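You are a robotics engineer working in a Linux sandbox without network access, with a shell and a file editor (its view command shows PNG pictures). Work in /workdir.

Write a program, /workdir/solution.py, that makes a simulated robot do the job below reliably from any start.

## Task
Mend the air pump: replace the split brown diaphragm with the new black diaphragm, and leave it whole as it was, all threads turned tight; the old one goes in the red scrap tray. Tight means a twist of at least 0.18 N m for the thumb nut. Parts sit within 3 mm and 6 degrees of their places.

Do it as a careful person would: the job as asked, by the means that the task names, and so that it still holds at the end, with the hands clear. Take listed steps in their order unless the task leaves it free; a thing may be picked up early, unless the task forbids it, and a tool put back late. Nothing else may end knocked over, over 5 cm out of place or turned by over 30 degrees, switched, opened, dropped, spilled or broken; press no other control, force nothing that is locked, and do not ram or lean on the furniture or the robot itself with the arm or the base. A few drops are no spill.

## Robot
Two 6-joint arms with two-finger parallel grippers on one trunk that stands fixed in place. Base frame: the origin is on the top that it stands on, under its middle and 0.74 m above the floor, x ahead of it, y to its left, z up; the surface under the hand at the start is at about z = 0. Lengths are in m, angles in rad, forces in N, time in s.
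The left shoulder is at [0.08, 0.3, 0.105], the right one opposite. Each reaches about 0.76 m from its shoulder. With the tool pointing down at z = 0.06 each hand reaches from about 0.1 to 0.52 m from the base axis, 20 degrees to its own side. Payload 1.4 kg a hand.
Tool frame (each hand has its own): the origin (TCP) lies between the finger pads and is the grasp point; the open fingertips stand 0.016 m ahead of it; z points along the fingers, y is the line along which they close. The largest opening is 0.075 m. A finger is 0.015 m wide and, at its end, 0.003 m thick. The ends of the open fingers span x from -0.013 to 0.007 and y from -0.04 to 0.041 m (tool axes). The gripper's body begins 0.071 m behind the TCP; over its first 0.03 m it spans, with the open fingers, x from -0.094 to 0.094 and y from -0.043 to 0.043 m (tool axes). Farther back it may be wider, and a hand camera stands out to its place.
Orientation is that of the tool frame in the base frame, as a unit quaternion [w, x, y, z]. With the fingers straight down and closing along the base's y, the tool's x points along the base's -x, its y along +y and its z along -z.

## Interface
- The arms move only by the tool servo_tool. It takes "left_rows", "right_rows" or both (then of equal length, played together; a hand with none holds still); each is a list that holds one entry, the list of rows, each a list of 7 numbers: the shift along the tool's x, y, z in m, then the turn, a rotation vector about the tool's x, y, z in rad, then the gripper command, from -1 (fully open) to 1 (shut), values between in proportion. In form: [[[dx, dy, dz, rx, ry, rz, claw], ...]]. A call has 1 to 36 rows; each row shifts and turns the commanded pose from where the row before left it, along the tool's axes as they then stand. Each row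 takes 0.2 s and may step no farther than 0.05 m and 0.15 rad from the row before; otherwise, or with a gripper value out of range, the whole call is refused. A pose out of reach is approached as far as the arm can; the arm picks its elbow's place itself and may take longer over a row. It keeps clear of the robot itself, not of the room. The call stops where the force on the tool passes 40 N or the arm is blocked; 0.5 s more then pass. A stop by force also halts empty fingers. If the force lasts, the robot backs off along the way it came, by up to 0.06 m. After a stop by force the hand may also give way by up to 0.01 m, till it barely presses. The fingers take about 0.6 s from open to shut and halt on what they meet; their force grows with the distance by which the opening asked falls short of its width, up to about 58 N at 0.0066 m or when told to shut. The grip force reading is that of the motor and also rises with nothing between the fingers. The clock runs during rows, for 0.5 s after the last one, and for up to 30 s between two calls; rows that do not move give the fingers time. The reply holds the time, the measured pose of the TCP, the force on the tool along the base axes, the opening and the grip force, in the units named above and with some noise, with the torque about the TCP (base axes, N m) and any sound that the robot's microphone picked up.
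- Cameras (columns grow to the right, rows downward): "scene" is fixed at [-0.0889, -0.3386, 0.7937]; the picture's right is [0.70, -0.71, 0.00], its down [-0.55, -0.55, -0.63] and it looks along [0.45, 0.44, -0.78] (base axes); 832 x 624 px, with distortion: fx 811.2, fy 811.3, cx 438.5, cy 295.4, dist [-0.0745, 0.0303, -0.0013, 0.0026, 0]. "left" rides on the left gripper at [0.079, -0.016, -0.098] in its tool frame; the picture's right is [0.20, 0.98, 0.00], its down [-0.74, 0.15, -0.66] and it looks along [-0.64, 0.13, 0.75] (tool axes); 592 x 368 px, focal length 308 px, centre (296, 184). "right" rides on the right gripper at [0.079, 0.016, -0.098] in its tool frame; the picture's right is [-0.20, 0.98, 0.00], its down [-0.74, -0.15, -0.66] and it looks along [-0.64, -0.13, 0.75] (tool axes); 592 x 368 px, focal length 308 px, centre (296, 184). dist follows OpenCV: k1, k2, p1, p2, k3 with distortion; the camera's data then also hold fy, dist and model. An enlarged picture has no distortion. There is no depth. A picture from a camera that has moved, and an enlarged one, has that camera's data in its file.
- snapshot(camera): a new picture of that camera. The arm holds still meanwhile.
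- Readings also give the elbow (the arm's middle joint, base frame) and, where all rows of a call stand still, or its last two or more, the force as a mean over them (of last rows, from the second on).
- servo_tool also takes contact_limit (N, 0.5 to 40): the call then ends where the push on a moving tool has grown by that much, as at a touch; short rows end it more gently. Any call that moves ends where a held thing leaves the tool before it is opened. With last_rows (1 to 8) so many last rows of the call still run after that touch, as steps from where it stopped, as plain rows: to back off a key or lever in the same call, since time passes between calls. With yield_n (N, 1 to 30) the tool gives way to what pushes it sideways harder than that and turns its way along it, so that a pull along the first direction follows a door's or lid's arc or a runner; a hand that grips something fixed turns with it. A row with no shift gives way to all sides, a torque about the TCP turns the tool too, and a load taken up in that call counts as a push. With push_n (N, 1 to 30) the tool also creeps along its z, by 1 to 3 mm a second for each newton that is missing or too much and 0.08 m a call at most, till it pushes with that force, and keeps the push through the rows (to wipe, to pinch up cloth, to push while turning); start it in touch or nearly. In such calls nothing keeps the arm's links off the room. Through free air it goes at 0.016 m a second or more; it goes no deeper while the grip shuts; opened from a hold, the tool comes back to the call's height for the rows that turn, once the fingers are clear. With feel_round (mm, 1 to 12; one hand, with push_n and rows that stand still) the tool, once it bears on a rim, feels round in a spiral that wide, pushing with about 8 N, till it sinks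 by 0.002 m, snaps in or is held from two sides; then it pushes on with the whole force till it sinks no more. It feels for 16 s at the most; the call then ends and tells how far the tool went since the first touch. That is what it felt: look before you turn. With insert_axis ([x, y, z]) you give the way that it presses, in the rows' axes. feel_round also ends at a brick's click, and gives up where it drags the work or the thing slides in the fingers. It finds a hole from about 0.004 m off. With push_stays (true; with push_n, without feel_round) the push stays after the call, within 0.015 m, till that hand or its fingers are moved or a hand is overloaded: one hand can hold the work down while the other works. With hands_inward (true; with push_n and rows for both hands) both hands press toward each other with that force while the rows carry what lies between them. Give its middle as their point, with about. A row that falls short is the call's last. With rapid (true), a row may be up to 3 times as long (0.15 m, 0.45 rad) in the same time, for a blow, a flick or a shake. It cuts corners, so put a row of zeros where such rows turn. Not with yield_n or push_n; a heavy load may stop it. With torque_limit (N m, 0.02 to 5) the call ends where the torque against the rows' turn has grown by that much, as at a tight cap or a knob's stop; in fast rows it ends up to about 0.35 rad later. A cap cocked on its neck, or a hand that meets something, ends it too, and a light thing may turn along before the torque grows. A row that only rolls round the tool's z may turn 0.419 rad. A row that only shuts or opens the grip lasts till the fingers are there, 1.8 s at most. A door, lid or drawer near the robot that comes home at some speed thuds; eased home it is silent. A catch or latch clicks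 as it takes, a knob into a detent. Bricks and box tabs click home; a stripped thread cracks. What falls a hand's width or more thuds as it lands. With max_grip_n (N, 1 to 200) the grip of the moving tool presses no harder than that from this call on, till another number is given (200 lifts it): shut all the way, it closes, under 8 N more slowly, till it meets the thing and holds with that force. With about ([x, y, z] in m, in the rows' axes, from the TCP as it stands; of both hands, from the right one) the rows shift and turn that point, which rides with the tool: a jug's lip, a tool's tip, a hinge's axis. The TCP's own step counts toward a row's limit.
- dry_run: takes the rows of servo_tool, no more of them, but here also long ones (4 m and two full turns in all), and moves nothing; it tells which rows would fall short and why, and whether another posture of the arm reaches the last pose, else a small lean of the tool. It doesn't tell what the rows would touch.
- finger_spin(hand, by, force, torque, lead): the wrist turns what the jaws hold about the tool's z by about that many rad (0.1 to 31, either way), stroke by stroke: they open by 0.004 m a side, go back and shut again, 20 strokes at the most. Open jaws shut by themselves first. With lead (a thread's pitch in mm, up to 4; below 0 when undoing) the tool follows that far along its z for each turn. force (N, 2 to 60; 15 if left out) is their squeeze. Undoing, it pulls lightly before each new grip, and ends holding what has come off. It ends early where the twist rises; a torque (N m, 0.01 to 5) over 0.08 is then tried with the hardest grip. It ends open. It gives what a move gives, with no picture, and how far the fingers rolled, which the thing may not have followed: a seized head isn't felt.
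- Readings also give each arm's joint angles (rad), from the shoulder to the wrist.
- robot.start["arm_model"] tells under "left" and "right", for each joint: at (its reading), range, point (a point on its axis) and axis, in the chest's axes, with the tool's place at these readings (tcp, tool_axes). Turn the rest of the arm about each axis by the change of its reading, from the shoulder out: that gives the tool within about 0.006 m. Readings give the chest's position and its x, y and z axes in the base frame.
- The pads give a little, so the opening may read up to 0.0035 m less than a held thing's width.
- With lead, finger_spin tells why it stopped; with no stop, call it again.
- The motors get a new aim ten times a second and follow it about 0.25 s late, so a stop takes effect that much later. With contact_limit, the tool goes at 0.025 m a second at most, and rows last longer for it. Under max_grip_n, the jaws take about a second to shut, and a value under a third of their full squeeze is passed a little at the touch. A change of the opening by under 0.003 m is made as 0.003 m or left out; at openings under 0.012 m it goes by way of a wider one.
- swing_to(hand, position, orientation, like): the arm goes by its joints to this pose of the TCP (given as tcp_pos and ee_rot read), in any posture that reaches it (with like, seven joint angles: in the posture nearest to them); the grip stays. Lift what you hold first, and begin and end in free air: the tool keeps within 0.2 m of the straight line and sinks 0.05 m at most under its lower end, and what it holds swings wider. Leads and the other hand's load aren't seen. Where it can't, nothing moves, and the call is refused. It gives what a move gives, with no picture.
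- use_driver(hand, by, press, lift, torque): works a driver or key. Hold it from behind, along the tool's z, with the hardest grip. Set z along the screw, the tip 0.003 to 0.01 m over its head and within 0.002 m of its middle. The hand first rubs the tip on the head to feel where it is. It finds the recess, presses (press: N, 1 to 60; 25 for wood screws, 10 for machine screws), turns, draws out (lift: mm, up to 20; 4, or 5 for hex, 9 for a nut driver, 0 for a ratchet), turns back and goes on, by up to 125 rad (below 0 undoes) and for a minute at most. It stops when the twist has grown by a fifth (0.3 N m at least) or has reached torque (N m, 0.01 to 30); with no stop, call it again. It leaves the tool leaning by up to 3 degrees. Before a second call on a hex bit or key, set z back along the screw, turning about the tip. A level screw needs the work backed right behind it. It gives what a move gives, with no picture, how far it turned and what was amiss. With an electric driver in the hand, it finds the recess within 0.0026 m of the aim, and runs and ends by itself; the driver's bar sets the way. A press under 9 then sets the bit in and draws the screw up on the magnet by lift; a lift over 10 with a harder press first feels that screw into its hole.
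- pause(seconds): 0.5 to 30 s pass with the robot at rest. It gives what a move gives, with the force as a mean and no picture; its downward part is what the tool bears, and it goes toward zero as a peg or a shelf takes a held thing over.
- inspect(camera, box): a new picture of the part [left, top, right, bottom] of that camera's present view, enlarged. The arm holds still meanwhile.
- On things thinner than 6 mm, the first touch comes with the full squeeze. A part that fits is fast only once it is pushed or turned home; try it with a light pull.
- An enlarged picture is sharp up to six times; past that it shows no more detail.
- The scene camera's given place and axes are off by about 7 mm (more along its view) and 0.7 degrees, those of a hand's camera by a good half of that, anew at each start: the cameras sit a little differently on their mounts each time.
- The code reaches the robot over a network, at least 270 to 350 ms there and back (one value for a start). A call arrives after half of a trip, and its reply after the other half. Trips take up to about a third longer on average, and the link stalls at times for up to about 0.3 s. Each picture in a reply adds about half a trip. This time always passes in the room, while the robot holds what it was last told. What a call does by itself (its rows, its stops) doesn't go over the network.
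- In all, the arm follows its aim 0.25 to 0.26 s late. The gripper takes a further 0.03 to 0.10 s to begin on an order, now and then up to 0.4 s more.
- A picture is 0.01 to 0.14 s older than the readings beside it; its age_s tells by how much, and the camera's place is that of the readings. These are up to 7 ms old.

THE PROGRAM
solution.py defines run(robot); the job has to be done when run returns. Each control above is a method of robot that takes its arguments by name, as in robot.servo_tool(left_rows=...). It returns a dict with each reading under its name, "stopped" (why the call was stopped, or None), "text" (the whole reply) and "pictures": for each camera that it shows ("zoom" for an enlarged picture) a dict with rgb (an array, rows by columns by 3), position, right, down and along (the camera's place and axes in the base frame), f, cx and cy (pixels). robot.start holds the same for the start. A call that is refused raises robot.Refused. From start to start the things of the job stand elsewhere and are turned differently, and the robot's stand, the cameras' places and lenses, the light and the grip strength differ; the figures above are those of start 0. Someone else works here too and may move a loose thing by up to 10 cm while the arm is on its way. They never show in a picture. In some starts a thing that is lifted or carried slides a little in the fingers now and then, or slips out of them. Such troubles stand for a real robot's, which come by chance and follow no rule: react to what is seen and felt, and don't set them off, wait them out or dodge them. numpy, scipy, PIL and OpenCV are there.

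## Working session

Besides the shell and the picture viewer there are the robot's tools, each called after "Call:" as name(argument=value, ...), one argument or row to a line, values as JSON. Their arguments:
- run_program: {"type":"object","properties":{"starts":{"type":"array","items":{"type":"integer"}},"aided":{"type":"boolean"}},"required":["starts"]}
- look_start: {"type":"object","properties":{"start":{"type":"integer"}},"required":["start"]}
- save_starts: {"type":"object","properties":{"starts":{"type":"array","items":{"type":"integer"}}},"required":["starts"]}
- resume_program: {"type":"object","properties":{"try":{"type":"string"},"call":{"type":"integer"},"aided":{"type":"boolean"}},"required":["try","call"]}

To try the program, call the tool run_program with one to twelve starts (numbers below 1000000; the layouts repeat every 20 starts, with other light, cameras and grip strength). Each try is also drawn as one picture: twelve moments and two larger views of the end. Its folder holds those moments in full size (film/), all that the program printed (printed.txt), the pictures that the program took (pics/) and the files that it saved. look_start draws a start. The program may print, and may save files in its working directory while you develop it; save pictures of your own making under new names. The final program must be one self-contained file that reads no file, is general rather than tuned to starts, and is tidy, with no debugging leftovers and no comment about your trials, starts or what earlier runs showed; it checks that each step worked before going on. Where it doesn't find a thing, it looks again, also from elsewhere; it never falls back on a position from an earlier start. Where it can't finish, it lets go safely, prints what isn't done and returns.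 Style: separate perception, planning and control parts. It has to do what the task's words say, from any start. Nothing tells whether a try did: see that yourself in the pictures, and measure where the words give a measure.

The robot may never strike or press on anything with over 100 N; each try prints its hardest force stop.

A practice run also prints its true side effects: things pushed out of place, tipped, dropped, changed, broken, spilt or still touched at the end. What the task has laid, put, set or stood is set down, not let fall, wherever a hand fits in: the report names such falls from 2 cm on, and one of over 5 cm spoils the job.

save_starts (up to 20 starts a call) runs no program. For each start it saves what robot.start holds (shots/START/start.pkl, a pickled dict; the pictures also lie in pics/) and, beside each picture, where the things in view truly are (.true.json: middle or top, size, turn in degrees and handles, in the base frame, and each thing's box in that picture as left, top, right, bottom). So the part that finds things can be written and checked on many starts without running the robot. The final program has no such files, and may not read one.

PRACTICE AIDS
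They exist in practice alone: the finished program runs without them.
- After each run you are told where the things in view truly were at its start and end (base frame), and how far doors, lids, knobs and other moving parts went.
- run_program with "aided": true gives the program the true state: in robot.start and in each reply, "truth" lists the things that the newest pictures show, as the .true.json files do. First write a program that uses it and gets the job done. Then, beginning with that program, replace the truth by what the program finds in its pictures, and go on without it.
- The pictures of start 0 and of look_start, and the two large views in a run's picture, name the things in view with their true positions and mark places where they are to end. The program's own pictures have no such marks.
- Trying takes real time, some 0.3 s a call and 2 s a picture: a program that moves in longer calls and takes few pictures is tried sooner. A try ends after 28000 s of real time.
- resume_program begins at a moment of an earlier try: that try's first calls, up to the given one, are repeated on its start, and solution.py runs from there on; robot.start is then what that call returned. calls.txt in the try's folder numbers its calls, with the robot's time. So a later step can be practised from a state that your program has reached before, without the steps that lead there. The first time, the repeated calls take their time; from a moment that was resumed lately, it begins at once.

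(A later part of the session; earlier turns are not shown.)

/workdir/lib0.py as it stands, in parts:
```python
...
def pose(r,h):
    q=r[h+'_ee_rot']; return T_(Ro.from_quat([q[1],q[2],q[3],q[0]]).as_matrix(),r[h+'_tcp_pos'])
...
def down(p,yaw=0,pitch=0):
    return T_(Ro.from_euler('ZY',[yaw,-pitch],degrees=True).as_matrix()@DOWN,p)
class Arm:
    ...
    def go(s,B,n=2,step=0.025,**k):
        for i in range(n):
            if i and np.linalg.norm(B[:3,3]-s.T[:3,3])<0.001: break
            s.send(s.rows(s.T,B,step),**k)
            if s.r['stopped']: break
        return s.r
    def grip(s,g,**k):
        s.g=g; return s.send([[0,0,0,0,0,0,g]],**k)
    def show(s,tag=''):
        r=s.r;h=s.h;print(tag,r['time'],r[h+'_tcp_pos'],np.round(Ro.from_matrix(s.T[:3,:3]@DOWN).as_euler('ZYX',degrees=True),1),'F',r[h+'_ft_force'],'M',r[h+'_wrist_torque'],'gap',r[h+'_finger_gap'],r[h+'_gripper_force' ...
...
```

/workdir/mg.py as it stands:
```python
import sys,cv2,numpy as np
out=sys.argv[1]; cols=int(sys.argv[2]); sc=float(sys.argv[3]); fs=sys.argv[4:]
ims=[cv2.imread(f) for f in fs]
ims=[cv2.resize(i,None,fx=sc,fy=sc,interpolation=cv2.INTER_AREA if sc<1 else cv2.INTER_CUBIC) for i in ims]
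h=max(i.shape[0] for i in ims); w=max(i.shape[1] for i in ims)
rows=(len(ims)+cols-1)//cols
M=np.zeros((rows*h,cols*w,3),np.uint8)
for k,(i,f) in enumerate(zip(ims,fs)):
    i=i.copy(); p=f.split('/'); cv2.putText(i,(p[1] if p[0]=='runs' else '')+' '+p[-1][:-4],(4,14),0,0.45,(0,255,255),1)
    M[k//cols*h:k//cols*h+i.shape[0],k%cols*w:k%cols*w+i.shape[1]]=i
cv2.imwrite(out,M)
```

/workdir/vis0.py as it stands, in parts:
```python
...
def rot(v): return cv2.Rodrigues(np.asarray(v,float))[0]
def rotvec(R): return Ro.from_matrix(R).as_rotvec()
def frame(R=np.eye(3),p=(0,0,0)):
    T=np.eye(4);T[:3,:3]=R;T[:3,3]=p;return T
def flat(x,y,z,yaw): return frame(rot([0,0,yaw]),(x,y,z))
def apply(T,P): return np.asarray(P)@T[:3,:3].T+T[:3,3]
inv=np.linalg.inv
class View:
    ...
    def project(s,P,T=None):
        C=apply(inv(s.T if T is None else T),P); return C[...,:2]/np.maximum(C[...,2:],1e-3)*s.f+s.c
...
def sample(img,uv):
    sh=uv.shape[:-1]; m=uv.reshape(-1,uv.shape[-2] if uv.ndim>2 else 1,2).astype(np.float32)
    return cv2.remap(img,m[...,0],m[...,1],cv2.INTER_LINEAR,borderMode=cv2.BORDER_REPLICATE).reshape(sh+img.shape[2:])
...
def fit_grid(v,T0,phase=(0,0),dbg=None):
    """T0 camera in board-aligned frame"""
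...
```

View /workdir/v/a.png

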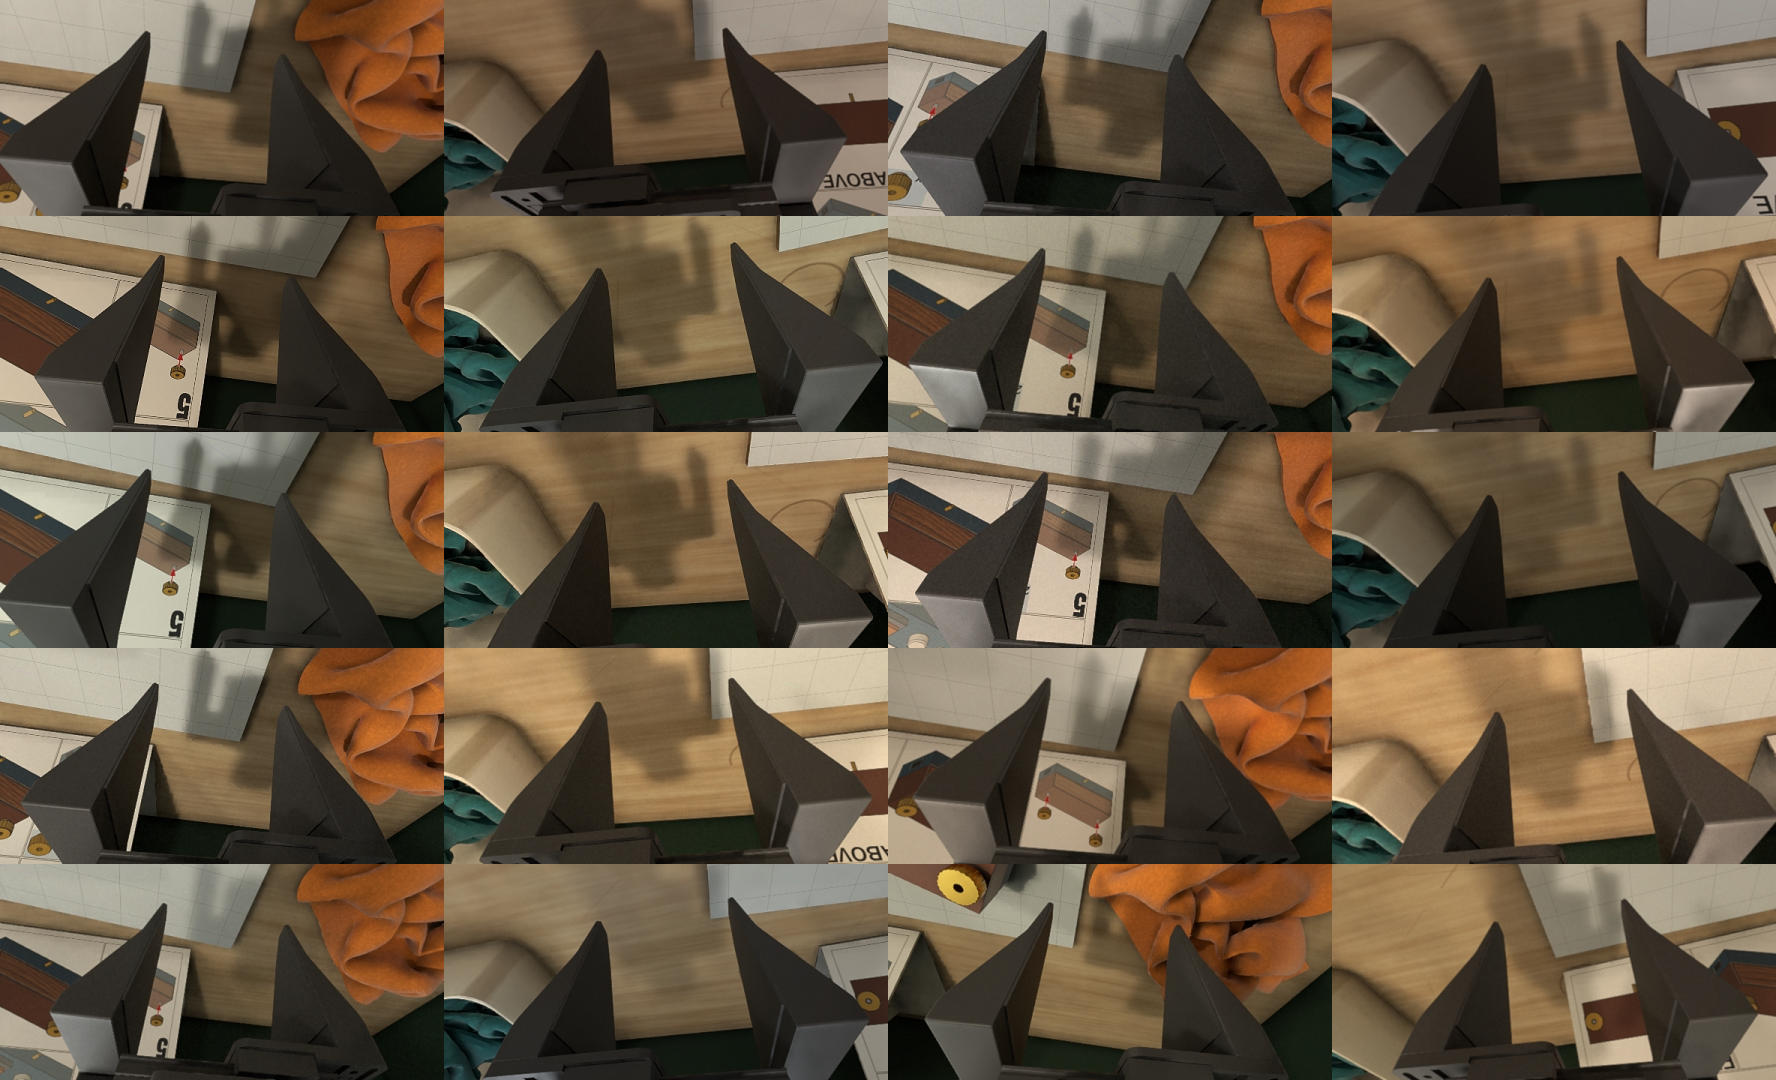

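```bash
cd /workdir
cat > exp.py <<'E'
def run(robot):
    L=Arm(robot,'left'); R=Arm(robot,'right'); log=[]
    def snap(A,tag,cam=None,box=None):
        cam=cam or A.h
        p=robot.snapshot(camera=cam)['pictures'][cam] if box is None else robot.inspect(camera=cam,box=box)['pictures']['zoom']
        log.append((tag,cam,box,A.r,p))
    L.go(down([0.39,0.27,0.09],-90,-0)); 
    for A,T in((L,down([0.39,0.25,0.06],-90,-0)),(R,down([0.38,-0.16,0.06],90,0))):
        A.go(T)
        for g in(-1,-0.6,-0.2,0.2,0.6,1):
            A.grip(g); snap(A,g); A.show(g)
            if g in(-1,1): snap(A,g,box=[148,90,444,274])
        A.grip(-1)
        if A is L: L.go(down([0.3,0.3,0.12],0,0))
    R.go(down([0.36,-0.16,0.13],70,20)); R.go(down([0.33,-0.04,0.16],90,45)); 
    for yw in(0,-45,-90,-135):
        L.go(down([0.32,0.16,0.12],yw,0)); L.show(yw); R.r=L.r
        snap(R,('side',yw)); snap(R,('side',yw),box=[200,110,400,260])
    pickle.dump(log,open('log.pkl','wb'))
E
cat lib0.py exp.py > solution.py
```

```text
(no output)
```

Call:
run_program(
  starts=[4],
  aided=true,
)

```text
start 4: the program ran to its end; ended at 64 s after 56 calls; force stops 0; side effects: none; picture: runs/006_start4/film.png
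truly, at the start (base frame, m): air pump chassis middle [0.281, 0.032, 0.043], turned -105.0 degrees; air pump cover middle [0.281, 0.032, 0.049], turned -105.0 degrees; new black diaphragm middle [0.191, 0.235, 0.022], turned -74.0 degrees; thumb nut middle [0.298, 0.095, 0.075], turned -105.0 degrees; thumb nut middle [0.264, -0.032, 0.075], turned -105.0 degrees; scrap top [0.238, -0.127, 0.013], turned -93.0 degrees; grey project board middle [0.309, 0.085, 0.005], turned -93.0 degrees; red scrap tray middle [0.238, -0.127, 0.02], turned -93.0 degrees; air pump leaflet middle [0.583, 0.093, 0.133], turned -90.0 degrees; orange towel middle [0.389, 0.569, 0.022], its own corners [[0.479, 0.58, 0.003], [0.396, 0.669, 0.003], [0.305, 0.68, 0.022], [0.308, 0.441, 0.005]], 30% lying open; cream laundry basket middle [0.54, -0.635, 0.045], turned 90.0 degrees; teal t-shirt middle [0.544, -0.658, 0.046], its own corners (two of the hem, then the upper outer ends) [[0.662, -0.655, 0.007], [0.533, -0.676, 0.005], [0.63, -0.528, 0.006], [0.622, -0.722, 0.005]], the middle of its top edge [0.428, -0.627, 0.007], 13% lying open
truly, at the end (base frame, m): air pump chassis middle [0.281, 0.032, 0.043], turned -105.0 degrees; air pump cover middle [0.281, 0.032, 0.049], turned -105.0 degrees; new black diaphragm middle [0.191, 0.235, 0.022], turned -74.0 degrees; thumb nut middle [0.298, 0.095, 0.075], turned -105.0 degrees; thumb nut middle [0.264, -0.032, 0.075], turned -105.0 degrees; scrap top [0.238, -0.127, 0.013], turned -93.0 degrees; grey project board middle [0.309, 0.085, 0.005], turned -93.0 degrees; red scrap tray middle [0.238, -0.127, 0.02], turned -93.0 degrees; air pump leaflet middle [0.583, 0.093, 0.133], turned -90.0 degrees; orange towel middle [0.389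, 0.569, 0.022], its own corners [[0.479, 0.58, 0.003], [0.396, 0.669, 0.003], [0.305, 0.68, 0.022], [0.308, 0.441, 0.005]], 30% lying open
-1 7.9 [0.3893, 0.2507, 0.0588] [-90.2   0.2  -0. ] F [-1.7, -0.1, 0.4] M [0.03, 0.03, -0.02] gap 0.075 0.1 None []
-0.6 10.2 [0.3893, 0.2505, 0.0589] [-90.2   0.2  -0. ] F [-0.6, 0.0, 0.4] M [-0.02, -0.02, -0.01] gap 0.0601 0.0 None []
-0.2 12.0 [0.3893, 0.2504, 0.0589] [-90.2   0.2  -0. ] F [0.3, -0.2, 1.0] M [0.0, 0.0, 0.03] gap 0.045 0.1 None []
0.2 13.9 [0.3893, 0.2504, 0.0589] [-90.2   0.2  -0. ] F [-0.3, -0.6, -0.2] M [-0.01, 0.02, -0.03] gap 0.0301 0.1 None []
0.6 15.6 [0.3893, 0.2503, 0.0589] [-90.3   0.2  -0. ] F [1.0, 0.3, 0.3] M [0.04, -0.01, 0.01] gap 0.0149 0.0 None []
1 17.6 [0.3893, 0.2503, 0.0589] [-90.3   0.2  -0. ] F [-1.2, -0.9, 0.3] M [-0.03, 0.02, 0.0] gap 0.0 42.6 None []
-1 29.5 [0.3795, -0.1608, 0.0602] [89.7  0.   0.3] F [0.2, 0.4, 0.0] M [0.01, 0.05, 0.0] gap 0.075 0.0 None []
-0.6 31.7 [0.3801, -0.1601, 0.0596] [89.8  0.   0. ] F [5.2, 2.8, -0.2] M [0.0, -0.01, 0.03] gap 0.0601 0.0 None []
-0.2 33.5 [0.3796, -0.1605, 0.059] [89.8  0.   0.2] F [-0.3, 0.5, -1.6] M [-0.03, 0.0, 0.03] gap 0.045 0.1 None []
0.2 35.4 [0.3796, -0.1603, 0.0596] [89.8  0.   0.2] F [-0.7, -0.8, -0.3] M [-0.01, -0.01, 0.02] gap 0.0301 0.0 None []
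0.6 37.2 [0.3797, -0.1604, 0.0594] [89.9  0.   0.2] F [0.5, -0.5, -0.1] M [0.03, -0.05, 0.0] gap 0.0149 0.1 None []
1 39.0 [0.3796, -0.1602, 0.0594] [89.8  0.   0.2] F [-0.7, -0.6, -0.4] M [-0.02, 0.01, 0.02] gap 0.0 43.1 None []
0 49.8 [0.3206, 0.1604, 0.1203] [ 0.1 -0.2 -0.1] F [-1.0, 0.8, -0.8] M [-0.03, 0.0, 0.03] gap 0.075 0.1 None []
-45 54.4 [0.3206, 0.1601, 0.1202] [-44.9   0.3   0. ] F [3.8, -2.4, 0.6] M [-0.01, -0.02, 0.02] gap 0.075 0.1 None []
-90 58.9 [0.3196, 0.1597, 0.1213] [-90.2  -0.2   0.1] F [-1.3, 1.1, -0.5] M [0.01, -0.02, 0.04] gap 0.075 0.0 None []
-135 63.3 [0.3195, 0.1602, 0.1201] [-135.1   -0.     0.1] F [-2.8, 2.0, -1.5] M [0.03, -0.07, -0.01] gap 0.075 0.0 None []
```

```bash
cd /workdir; d=$(ls -d runs/* | tail -1); python3 mg.py v/a.png 4 0.75 $(ls $d/pics/*.png | tail -24)
```

```text
(no output)
```

View /workdir/v/a.png

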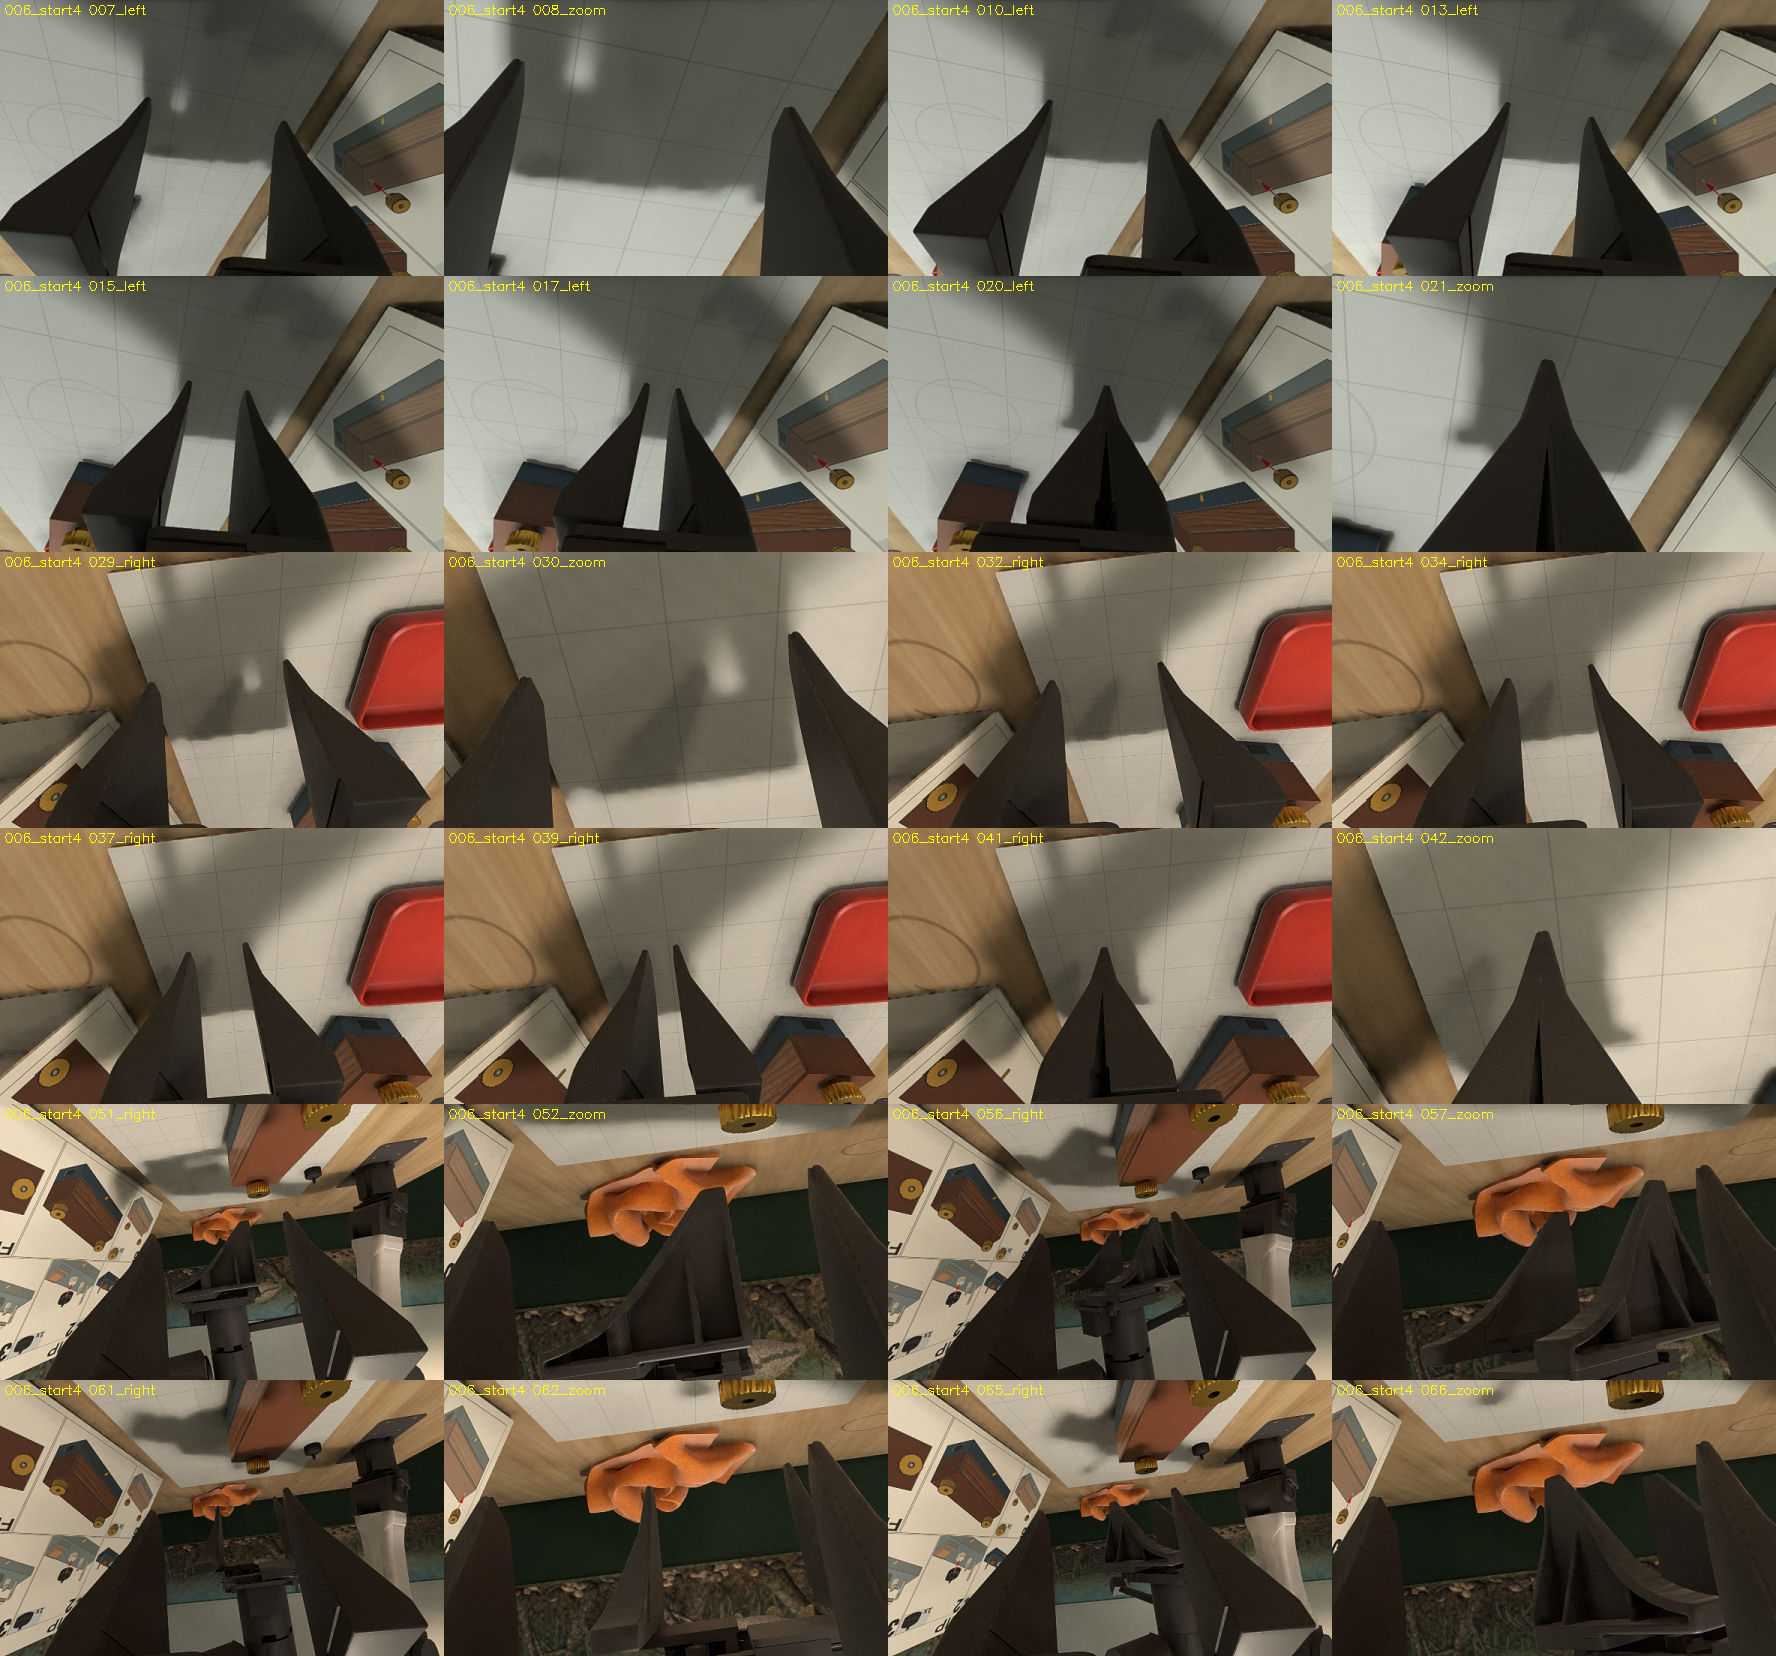

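```bash
cd /workdir
cat > t3.py <<'E'
from vis0 import *
from lib0 import pose
import pickle
np.set_printoptions(precision=2,suppress=True,linewidth=200)
log=pickle.load(open('runs/006_start4/log.pkl','rb'))
for hand in('left','right'):
  obs=[]
  for tag,cam,box,r,p in log:
    if cam!=hand or box or isinstance(tag,tuple) or tag==1: continue
    v=View(p); M=inv(pose(r,hand))@v.given; gap=r[hand+'_finger_gap']
    g=cv2.GaussianBlur(cv2.resize(v.rgb.mean(2),None,fx=4,fy=4,interpolation=cv2.INTER_CUBIC),(0,0),1.5)
    for sg in(-1,1):
        u=v.project([0.002,sg*(gap/2+0.001),0.016],M)
        x0,y0=int(u[0]*4-70),int(u[1]*4-80); w=g[y0:y0+200,x0:x0+140]
        th=(np.median(w[:30])+np.percentile(w,3))/2
        n,lab=cv2.connectedComponents((w<th).astype(np.uint8)); k=np.bincount(lab[-40:][lab[-40:]>0]).argmax()
        j,i=np.nonzero(lab==k); t=j.min(); tip=np.array([i[j<t+6].mean()+x0,t+y0-.5]); tip=(tip+.5)/4-.5
        obs.append((sg,gap,tip,v))
  from scipy.optimize import least_squares
  def res(x): return np.concatenate([v.project([0.002,sg*(gap/2+0.001),0.016],frame(rot(x[3:])@M[:3,:3],M[:3,3]+x[:3]))-tip for sg,gap,tip,v in obs]+[x[3:]*100])
  s=least_squares(res,np.zeros(6),loss='soft_l1',x_scale=1e-3); print(hand,s.x[:3]*1e3,np.degrees(s.x[3:]),s.fun); print((frame(rot(s.x[3:])@M[:3,:3],M[:3,3]+s.x[:3])[:3,3]*1e3))
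E
python3 t3.py
```

```text
left [-5.76  3.22  6.63] [0.01 0.   0.  ] [-0.52  0.05  0.59  0.09 -0.15 -0.14  0.16 -0.02  0.35 -0.09 -0.4   0.04  0.63  0.11 -0.72 -0.15  1.18  0.33 -1.04 -0.21  0.01  0.    0.  ]
[ 72.62 -12.92 -90.35]
right [-4.08  1.42 11.88] [-0.05 -0.   -0.23] [ 5.17  2.18  0.84 -0.23 -0.94 -0.27  0.36  0.12 -0.25 -0.29 -0.29  0.22  0.04 -0.32 -0.76 -0.02  0.82 -0.44 -1.43  0.25 -0.08 -0.   -0.41]
[ 75.54  18.09 -87.27]
```

```bash
cd /workdir; sed -i 's/v.project(\[0.002,sg\*(gap\/2+0.001),0.016\],frame(rot(x\[3:\])/v.project([0.002,sg*(gap\/2+x[6]),0.016],frame(rot(x[3:6])/; s/\[x\[3:\]\*100\]/[x[3:6]*100]/; s/np.zeros(6)/np.zeros(7)/; s/np.degrees(s.x\[3:\]),s.fun/np.degrees(s.x[3:6]),s.x[6]*1e3,s.fun/; s/rot(s.x\[3:\])/rot(s.x[3:6])/' t3.py; python3 t3.py
```

```text
left [-4.08  2.87  4.1 ] [-0.01  0.   -0.01] 1.6873034315832245 [ 0.05  0.15  0.08 -0.   -0.03 -0.12  0.04 -0.04  0.03 -0.14 -0.13  0.09 -0.1  -0.01 -0.05 -0.04  0.03  0.13  0.06 -0.01 -0.02  0.   -0.02]
[ 74.3  -13.28 -92.88]
right [-2.29  1.93  9.38] [-0.01 -0.   -0.19] 1.627135385630916 [ 6.    2.07  0.21 -0.13 -0.5  -0.31  0.19  0.16 -0.22 -0.27 -0.02  0.18 -0.35 -0.23 -0.07 -0.12  0.   -0.29 -0.31  0.08 -0.02 -0.   -0.34]
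[ 77.33  18.6  -89.77]
```

```bash
cd /workdir
cat > vis1.py <<'E'
class Box:
    def __init__(s,lo,hi):
        s.lo,s.hi=np.array(lo,float),np.array(hi,float)
        s.normals=np.r_[np.eye(3),-np.eye(3)]; s.offsets=np.r_[s.hi,-s.lo]
    def edges(s,eye,step):
        P,D=[],[]
        for k in range(3):
            i,j=(k+1)%3,(k+2)%3; n=max(2,int((s.hi[k]-s.lo[k])/step))
            for a in(s.lo,s.hi):
                for b in(s.lo,s.hi):
                    p=np.zeros((n,3)); p[:,i],p[:,j]=a[i],b[j]; p[:,k]=s.lo[k]+(np.arange(n)+.5)/n*(s.hi[k]-s.lo[k])
                    P.append(p); D.append(np.tile(np.eye(3)[k],(n,1)))
        return np.vstack(P),np.vstack(D)
class Cyl:
    def __init__(s,x,r,z0,z1,y=0.):
        s.c,s.r,s.z=np.array([x,y,0.]),r,(z0,z1)
        a=np.arange(20)*np.pi/10; n=np.c_[np.cos(a),np.sin(a),0*a]
        s.normals=np.r_[n,[[0,0,1],[0,0,-1]]]; s.offsets=np.r_[n@s.c+r*0.985,z1,-z0]
    def edges(s,eye,step):
        n=max(10,int(2*np.pi*s.r/step)); a=np.arange(n)*2*np.pi/n; u=np.c_[np.cos(a),np.sin(a),0*a]
        P=[s.c+s.r*u+[0,0,z] for z in set(s.z)]; D=[np.c_[-u[:,1],u[:,0],0*a]]*len(P)
        e=(eye-s.c)[:2]; d=np.linalg.norm(e); m=int((s.z[1]-s.z[0])/step+.5)
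        if d>s.r*1.2 and m:
            for sg in(-1,1):
                b=np.arctan2(e[1],e[0])+sg*np.arccos(s.r/d)
                P.append(s.c+np.c_[np.full(m,s.r*np.cos(b)),np.full(m,s.r*np.sin(b)),s.z[0]+(np.arange(m)+.5)/m*(s.z[1]-s.z[0])]); D.append(np.tile([0,0,1.],(m,1)))
        return np.vstack(P),np.vstack(D)
def hidden(P,eye,solids,grow=-1e-4):
    out=np.zeros(len(P),bool)
    for s in solids:
        a=P@s.normals.T-s.offsets-grow; b=(eye-P)@s.normals.T; b=np.where(np.abs(b)<1e-12,1e-12,b); t=-a/b
        out|=np.maximum(np.where(b<0,t,0).max(1),0)<np.minimum(np.where(b>0,t,1).min(1),1)
    return out
def outline(model,eye,step):
    e=[s.edges(eye,step) for s in model]; P=np.vstack([a for a,_ in e]); D=np.vstack([a for _,a in e]); k=np.concatenate([np.full(len(a),i) for i,(a,_) in enumerate(e)])
    ok=~hidden(P,eye,model); return P[ok],D[ok],k[ok]
def grads(v,sig=0.9):
    if not hasattr(v,'_g'):
        c=cv2.GaussianBlur(v.rgb.astype(np.float32),(0,0),sig)+14
        F=np.dstack([np.sqrt(c.mean(2))/7,1.5*np.log(c[...,0]/c[...,1]),1.5*np.log(c[...,2]/c[...,1])])
        v._g=[cv2.Sobel(F,cv2.CV_32F,i,1-i,ksize=3)/8 for i in(1,0)]
    return v._g
def strength(v,uv,n):
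    gx,gy=[sample(g,uv) for g in grads(v)]
    a=np.linalg.norm(gx*n[...,:1]+gy*n[...,1:],axis=-1); b=np.linalg.norm(gx*n[...,1:]-gy*n[...,:1],axis=-1)
    return a,b
def moved(T,x): return T@frame(rot(x[3:]),x[:3])
def seen(v,model,T,px=4):
    eye=apply(inv(T),v.T[:3,3]); P,D,k=outline(model,eye,max(px*np.linalg.norm(eye)/v.f,0.0005))
    uv=v.project(apply(T,P)); t=v.project(apply(T,P+D*1e-4))-uv; t/=np.linalg.norm(t,axis=1)[:,None]+1e-12
    ok=(uv>3).all(1)&(uv<[v.w-4,v.h-4]).all(1)
    if getattr(v,'mask',None) is not None: ok&=sample(v.mask,uv)==0
    return P[ok],uv[ok],np.c_[-t[:,1],t[:,0]][ok],k[ok]
def match(v,uv,n,reach):
    o=np.arange(-np.ceil(2.5*reach),np.ceil(2.5*reach)+.1,.5)
    a,b=strength(v,uv[:,None]+n[:,None]*o[:,None],n[:,None])
    peak=(a[:,1:-1]>=a[:,:-2])&(a[:,1:-1]>a[:,2:])&(a[:,1:-1]>2*b[:,1:-1])
    q=np.where(peak,a[:,1:-1]**2/(a[:,1:-1]**2+0.025**2),0)
    j=(q*np.exp(-.5*(o[1:-1]/reach)**2)).argmax(1); i=np.arange(len(uv))
    l,c,r=a[i,j],a[i,j+1],a[i,j+2]
    return o[j+1]+0.25*(l-r)/np.minimum(l-2*c+r,-1e-9),q[i,j]
def fit(views,model,T0,sig,reaches=(6,4,3,2,1.5,1,1),start=None):
    T=(T0 if start is None else start).copy(); prior=np.diag(1/np.maximum(np.array(sig,float),1e-7)**2)
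    for reach in reaches:
        D=inv(T0)@T; H=prior.copy(); g=-prior@np.r_[D[:3,3],rotvec(D[:3,:3])]; hit=tot=0
        for v in views:
            P,uv,n,k=seen(v,model,T)
            if len(P)==0: continue
            d,q=match(v,uv,n,reach)
            J=np.array([((v.project(apply(moved(T,1e-5*e),P))-uv)*n).sum(1)/1e-5 for e in np.eye(6)]).T
            w=q/(1+(d/reach)**2)**2/4; H+=(J.T*w)@J; g+=(J.T*w)@d; hit+=(q*(np.abs(d)<1.2)).sum(); tot+=len(P)
        T=moved(T,np.linalg.solve(H,g))
    return T,hit/max(tot,1),np.sqrt(np.diag(inv(H)))
def draw(v,model,T,sc=2,im=None):
    if im is None: im=cv2.resize(v.rgb[:,:,::-1],None,fx=sc,fy=sc,interpolation=cv2.INTER_CUBIC)
    P,uv,n,k=seen(v,model,T)
    if len(P):
        d,q=match(v,uv,n,1.)
        for u,a,b in zip(uv,d,q): cv2.circle(im,tuple(int(x) for x in((u+.5)*sc-.5)*16),10,(0,255,0) if abs(a)<1.2 and b>.3 else (0,0,255),-1,cv2.LINE_AA,4)
    return im
mm=1e-3
def nutm(x,z): return [Cyl(x,13*mm,z+5*mm,z+16*mm),Cyl(x,3.3*mm,z+16*mm,z+16*mm)]
CLOSED=[Box([-.078,-.028,0],[.078,.028,.022]),Box([-.078,-.028,.022],[.078,.028,.058])]+nutm(-.066,.058)+nutm(.066,.058)
PLANAR=[.01,.01,0,0,0,.05]
E
cat > t4.py <<'E'
exec(open('vis0.py').read()+open('vis1.py').read())
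import pickle,json,time
np.set_printoptions(precision=2,suppress=True,linewidth=200)
log=pickle.load(open('runs/005_start4/log.pkl','rb'))
B=flat(0.309,0.085,0,np.radians(-93)); ims=[]
for tag,r,p in log:
    if tag=='z': continue
    v=View(p); t=time.time()
    T,n,sd,rms=fit_grid(v,inv(B)@v.given,phase=(0.0,0.005)); v.T=B@T
    P0=flat(0.281,0.032,0.009,np.radians(-105))
    P,sup,sd=fit([v],CLOSED,P0,PLANAR,(10,10,8,6,4,3,2,1.5,1,1))
    P2,sup2,sd2=fit([v],CLOSED,P,[.01]*3+[.05]*3,(2,1.5,1,1)); D=inv(P)@P2
    print(tag,P[:3,3]*1e3,np.degrees(rotvec(P[:3,:3]))[2],'%.2f %.2f'%(sup,sup2),D[:3,3]*1e3,np.degrees(rotvec(D[:3,:3])),'%.2f'%(time.time()-t))
    ims.append(draw(v,CLOSED,P,1.5))
cv2.imwrite('v/a.png',np.vstack([np.hstack(ims[i:i+2]) for i in range(0,4,2)]))
E
python3 t4.py
```

```text
0 [280.87  32.06   9.  ] -105.22002108282707 0.67 0.70 [ 0.15  0.27 -0.47] [ 0.2  -0.09 -0.02] 0.10
1 [280.56  32.31   9.  ] -105.32566754333455 0.82 0.81 [ 0.49 -0.25 -0.77] [-0.38 -0.18 -0.04] 0.08
2 [280.47  32.04   9.  ] -105.31316992184699 0.74 0.81 [ 0.52 -0.23 -0.58] [-0.32  1.02  0.14] 0.08
3 [280.54  31.57   9.  ] -105.01489292372061 0.67 0.75 [ 0.12  0.61 -1.44] [ 0.24 -0.28 -0.21] 0.10
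4 [280.7   32.25   9.  ] -105.2302766016994 0.65 0.73 [-0.38  0.45 -1.67] [-0.05  0.55  0.24] 0.10
5 [280.33  32.2    9.  ] -105.32110775765022 0.67 0.71 [ 0.18  0.73 -0.65] [ 0.94 -0.15  0.27] 0.09
6 [280.24  32.85   9.  ] -105.05584483642315 0.71 0.74 [-0.41  0.04 -0.07] [0.02 0.69 0.51] 0.08
shut [280.22  32.85   9.  ] -104.92265544589263 0.73 0.77 [-0.67 -0.26  0.06] [-0.18  1.05  0.7 ] 0.07
```

View /workdir/v/a.png

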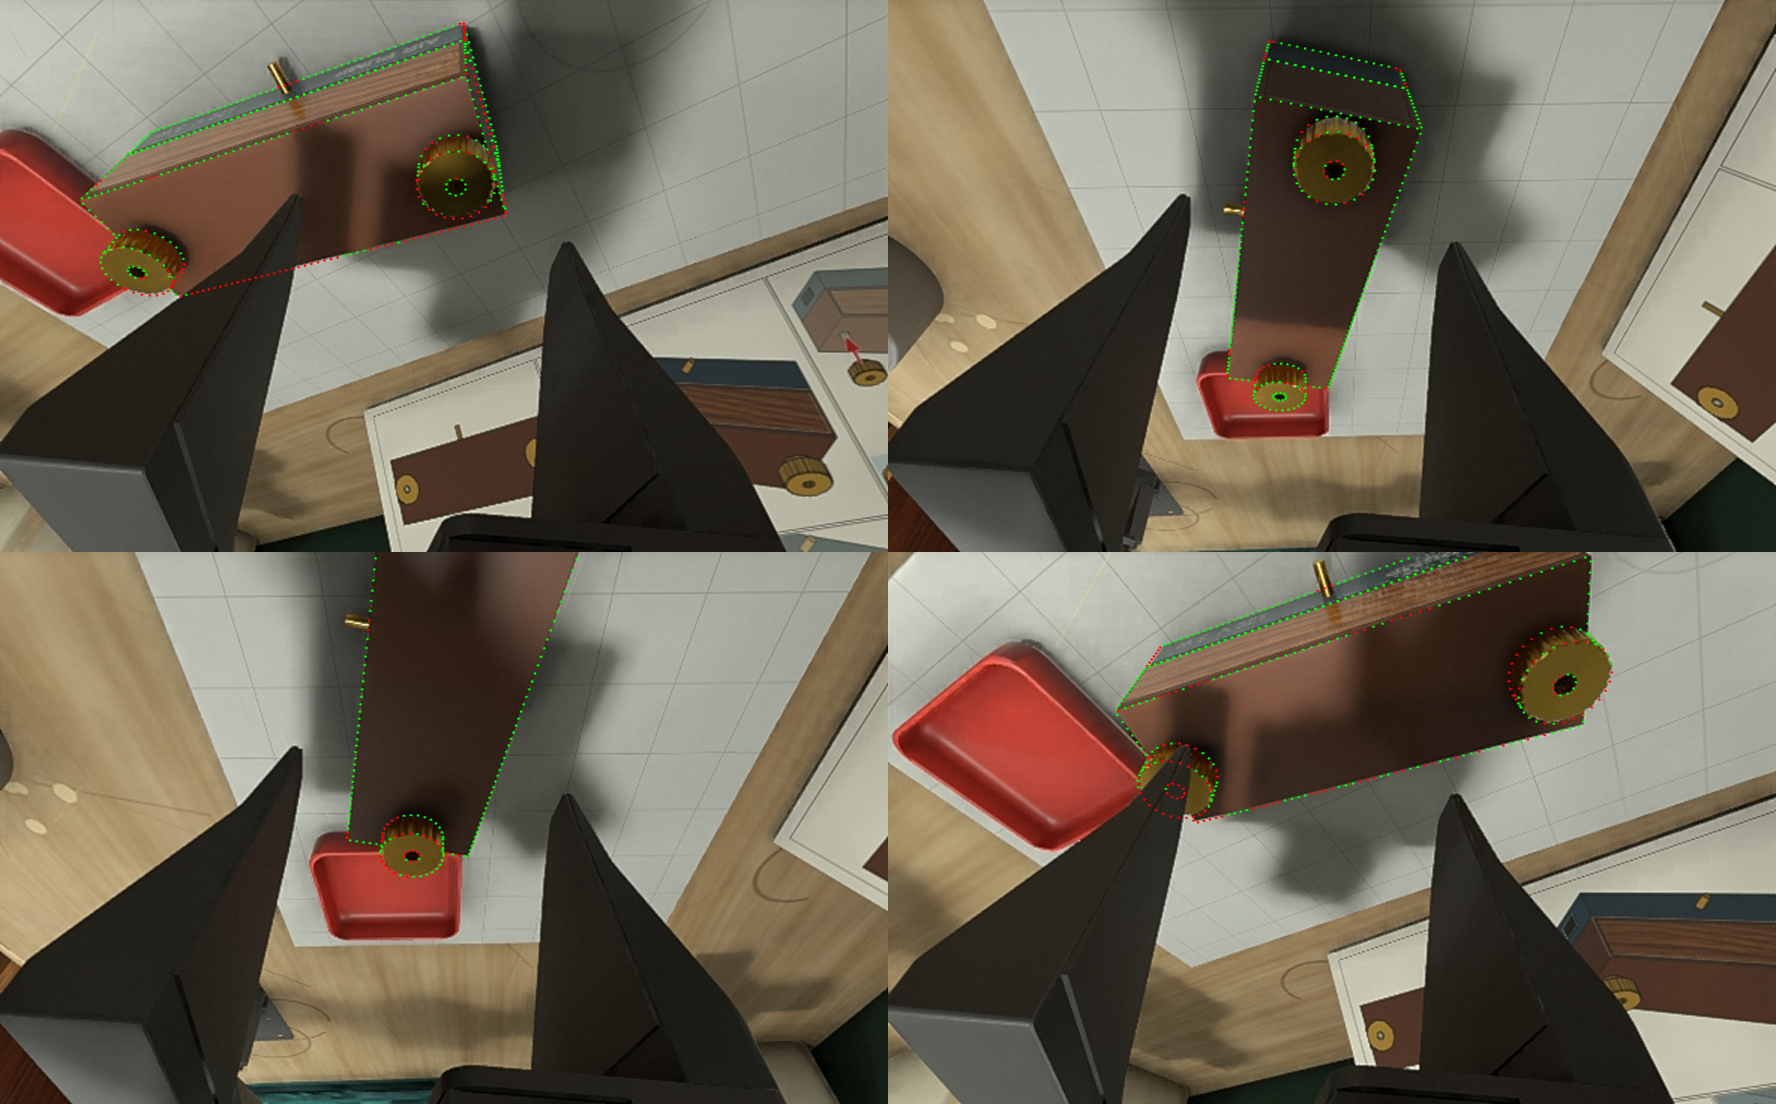

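```bash
cd /workdir
cat > lib1.py <<'E'
MOUNT4={'left':[.0775,-.0134,-.0929],'right':[.0805,.0186,-.0898]}
LOG=[]
class Hand(Arm):
    def __init__(s,robot,h,B):
        super().__init__(robot,h); s.B=B; s.C=np.eye(3); s.d=np.zeros(3)
        v=View(robot.start['pictures'][h]) if h in robot.start.get('pictures',{}) else View(robot.snapshot(camera=h)['pictures'][h])
        s.M=inv(s.T)@v.given; s.M[:3,3]=MOUNT4[h]
    @property
    def true(s): return frame(s.C@s.T[:3,:3],s.T[:3,3]+s.d)
    def look(s,tag=''):
        r=s.robot.snapshot(camera=s.h); s.tr=r; v=View(r['pictures'][s.h])
        T,n,sd,rms=fit_grid(v,inv(s.B)@s.true@s.M,phase=(0,0.005)); v.T=s.B@T; W=v.T@inv(s.M)
        if min(n)>60:
            s.C=W[:3,:3]@s.T[:3,:3].T; s.d=W[:3,3]-s.T[:3,3]
        else: v.T=s.true@s.M
        print('  look',tag,s.h,'true',np.round(W[:3,3]*1e3,1),'d',np.round(s.d*1e3,1),'C',np.round(np.degrees(rotvec(s.C)),1),[int(k) for k in n])
        LOG.append((tag,s.h,s.r,r['pictures'][s.h],v.T)); pickle.dump(LOG,open('log.pkl','wb')); s.v=v
        return v
    def zoom(s,box,tag=''):
        p=s.robot.inspect(camera=s.h,box=box)['pictures']['zoom']; LOG.append((tag+'z',s.h,s.r,p,s.v.T)); pickle.dump(LOG,open('log.pkl','wb'))
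    def to(s,W,**k): return s.go(frame(s.C.T@W[:3,:3],W[:3,3]-s.d),**k)
    def gap(s,w,**k): return s.grip(1-w/0.0375,**k)
    def spin(s,**k):
        s.r=s.robot.finger_spin(hand=s.h,**k); s.g=1-s.r[s.h+'_finger_gap']/0.0375; s.show(str(k))
def tell(robot,names=('pump c','nut','diaph','arm','lever')):
    r=robot.inspect(camera='scene',box=[330,220,520,360])
    for t in r.get('truth',[]):
        if any(n in t['name'] for n in names): print('    ',t['name'],t['centre'],t['yaw'],t.get('tilt'),t['size'],{k:v for k,v in t.items() if k not in('name','centre','yaw','tilt','size','box','foot_top_z')})
B4=flat(0.309,0.085,0,np.radians(-93)); P4=flat(0.2806,0.0322,0.009,np.radians(-105.2))
E
cat > exp.py <<'E'
def run(robot):
    L=Hand(robot,'left',B4)
    n=apply(P4,[-.066,0,.074])
    L.go(down([0.36,0.28,0.135]))
    L.to(down(n+[0,0,.04],-45)); L.look(); L.gap(0.045)
    L.to(down(n+[0,0,.025],-45)); L.look()
    L.to(down(n+[0,0,.004],-45)); L.look(); L.to(down(n+[0,0,.004],-45)); L.show()
    for i in range(3):
        L.spin(by=-6.28,force=15,lead=-1.0); L.look(); tell(robot)
E
cat lib0.py vis0.py vis1.py lib1.py exp.py > solution.py
```

```text
(no output)
```

Call:
run_program(
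  starts=[4],
  aided=true,
)

```text
start 4: the program ran to its end; ended at 206 s after 23 calls; force stops 0; side effects: ap cover is still touched; picture: runs/007_start4/film.png
truly, at the start (base frame, m): air pump chassis middle [0.281, 0.032, 0.043], turned -105.0 degrees; air pump cover middle [0.281, 0.032, 0.049], turned -105.0 degrees; new black diaphragm middle [0.191, 0.235, 0.022], turned -74.0 degrees; thumb nut middle [0.298, 0.095, 0.075], turned -105.0 degrees; thumb nut middle [0.264, -0.032, 0.075], turned -105.0 degrees; scrap top [0.238, -0.127, 0.013], turned -93.0 degrees; grey project board middle [0.309, 0.085, 0.005], turned -93.0 degrees; red scrap tray middle [0.238, -0.127, 0.02], turned -93.0 degrees; air pump leaflet middle [0.583, 0.093, 0.133], turned -90.0 degrees; orange towel middle [0.389, 0.569, 0.022], its own corners [[0.479, 0.58, 0.003], [0.396, 0.669, 0.003], [0.305, 0.68, 0.022], [0.308, 0.441, 0.005]], 30% lying open; cream laundry basket middle [0.54, -0.635, 0.045], turned 90.0 degrees; teal t-shirt middle [0.544, -0.658, 0.046], its own corners (two of the hem, then the upper outer ends) [[0.662, -0.655, 0.007], [0.533, -0.676, 0.005], [0.63, -0.528, 0.006], [0.622, -0.722, 0.005]], the middle of its top edge [0.428, -0.627, 0.007], 13% lying open
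truly, at the end (base frame, m): air pump chassis middle [0.28, 0.032, 0.043], turned -104.0 degrees; air pump cover middle [0.28, 0.032, 0.049], turned -104.0 degrees; new black diaphragm middle [0.191, 0.235, 0.022], turned -74.0 degrees; thumb nut middle [0.296, 0.096, 0.075], turned -50.0 degrees; thumb nut middle [0.264, -0.032, 0.075], turned -104.0 degrees; scrap top [0.238, -0.127, 0.013], turned -93.0 degrees; grey project board middle [0.309, 0.085, 0.005], turned -93.0 degrees; red scrap tray middle [0.238, -0.127, 0.02], turned -93.0 degrees; air pump leaflet middle [0.583, 0.093, 0.133], turned -90.0 degrees; cream laundry basket middle [0.54, -0.635, 0.045], turned 90.0 degrees; teal t-shirt middle [0.544, -0.658, 0.046], its own corners (two of the hem, then the upper outer ends) [[0.662, -0.655, 0.007], [0.533, -0.676, 0.005], [0.63, -0.528, 0.006], [0.622, -0.722, 0.005]], the middle of its top edge [0.428, -0.627, 0.007], 13% lying open
  look  left true [294.   90.4 122. ] d [-5.1 -5.  -0.6] C [-1.8 -1.5 -0. ] [959, 1070]
  look  left true [298.   96.8 106.1] d [-4.5 -4.8 -1. ] C [-1.9 -1.6  0. ] [1012, 1131]
  look  left true [299.5  96.3  86.4] d [-3.2 -3.9 -1.7] C [-1.9 -1.9  0. ] [961, 1111]
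 15.2 [0.3007, 0.1004, 0.0879] [-45.    2.9   0.3] F [-1.9, 2.5, -0.3] M [-0.02, -0.02, -0.06] gap 0.045 0.0 None []
{'by': -6.28, 'force': 15, 'lead': -1.0} 78.2 [0.3008, 0.102, 0.0824] [85.4 -1.8  2.8] F [-0.1, -0.6, 0.3] M [-0.01, -0.02, 0.02] gap 0.075 0.0 None ['fingers rolled: -1.292', 'strokes: 3']
  look  left true [297.3  95.9  85.1] d [-3.5 -6.1  2.7] C [-1.8 -1.6  0. ] [947, 941]
     air pump chassis [0.281, 0.032, 0.043] -105.0 0 [0.156, 0.056, 0.067] {}
     air pump cover [0.281, 0.032, 0.049] -105.0 0 [0.156, 0.056, 0.036] {}
     new black diaphragm [0.191, 0.235, 0.022] -74.0 0 [0.028, 0.028, 0.026] {}
     thumb nut [0.298, 0.096, 0.075] -51.0 0 [0.026, 0.026, 0.016] {}
     thumb nut [0.264, -0.032, 0.075] -105.0 0 [0.026, 0.026, 0.016] {}
{'by': -6.28, 'force': 15, 'lead': -1.0} 145.9 [0.2991, 0.1066, 0.0772] [86.1 -1.4  3.4] F [-0.5, 0.5, 0.0] M [-0.03, 0.0, -0.03] gap 0.0747 0.1 None ['fingers rolled: -0.052', 'strokes: 3']
  look  left true [296.  101.   79.7] d [-3.1 -5.6  2.5] C [-1.8 -1.6  0. ] [1039, 934]
     air pump chassis [0.28, 0.032, 0.043] -105.0 0 [0.156, 0.056, 0.067] {}
     air pump cover [0.28, 0.032, 0.049] -105.0 0 [0.156, 0.056, 0.036] {}
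     new black diaphragm [0.191, 0.235, 0.022] -74.0 0 [0.028, 0.028, 0.026] {}
     thumb nut [0.297, 0.096, 0.075] -50.0 0 [0.026, 0.026, 0.016] {}
     thumb nut [0.264, -0.032, 0.075] -105.0 0 [0.026, 0.026, 0.016] {}
{'by': -6.28, 'force': 15, 'lead': -1.0} 205.0 [0.3005, 0.1101, 0.0717] [87.  -1.2  3.6] F [2.4, -1.5, 1.5] M [-0.02, -0.16, -0.03] gap 0.0573 11.8 the arm has no room for the strokes ['fingers rolled: -0.052', 'strokes: 3', 'stopped: the arm has no room for the strokes']
  look  left true [297.2 104.1  74.5] d [-3.3 -6.   2.8] C [-1.7 -1.6  0.2] [1037, 919]
     air pump chassis [0.28, 0.032, 0.043] -104.0 0 [0.156, 0.056, 0.067] {}
     air pump cover [0.28, 0.032, 0.049] -104.0 0 [0.156, 0.056, 0.036] {}
     new black diaphragm [0.191, 0.235, 0.022] -74.0 0 [0.028, 0.028, 0.026] {}
     thumb nut [0.296, 0.096, 0.075] -50.0 0 [0.026, 0.026, 0.016] {}
     thumb nut [0.264, -0.032, 0.075] -104.0 0 [0.026, 0.026, 0.016] {}
```

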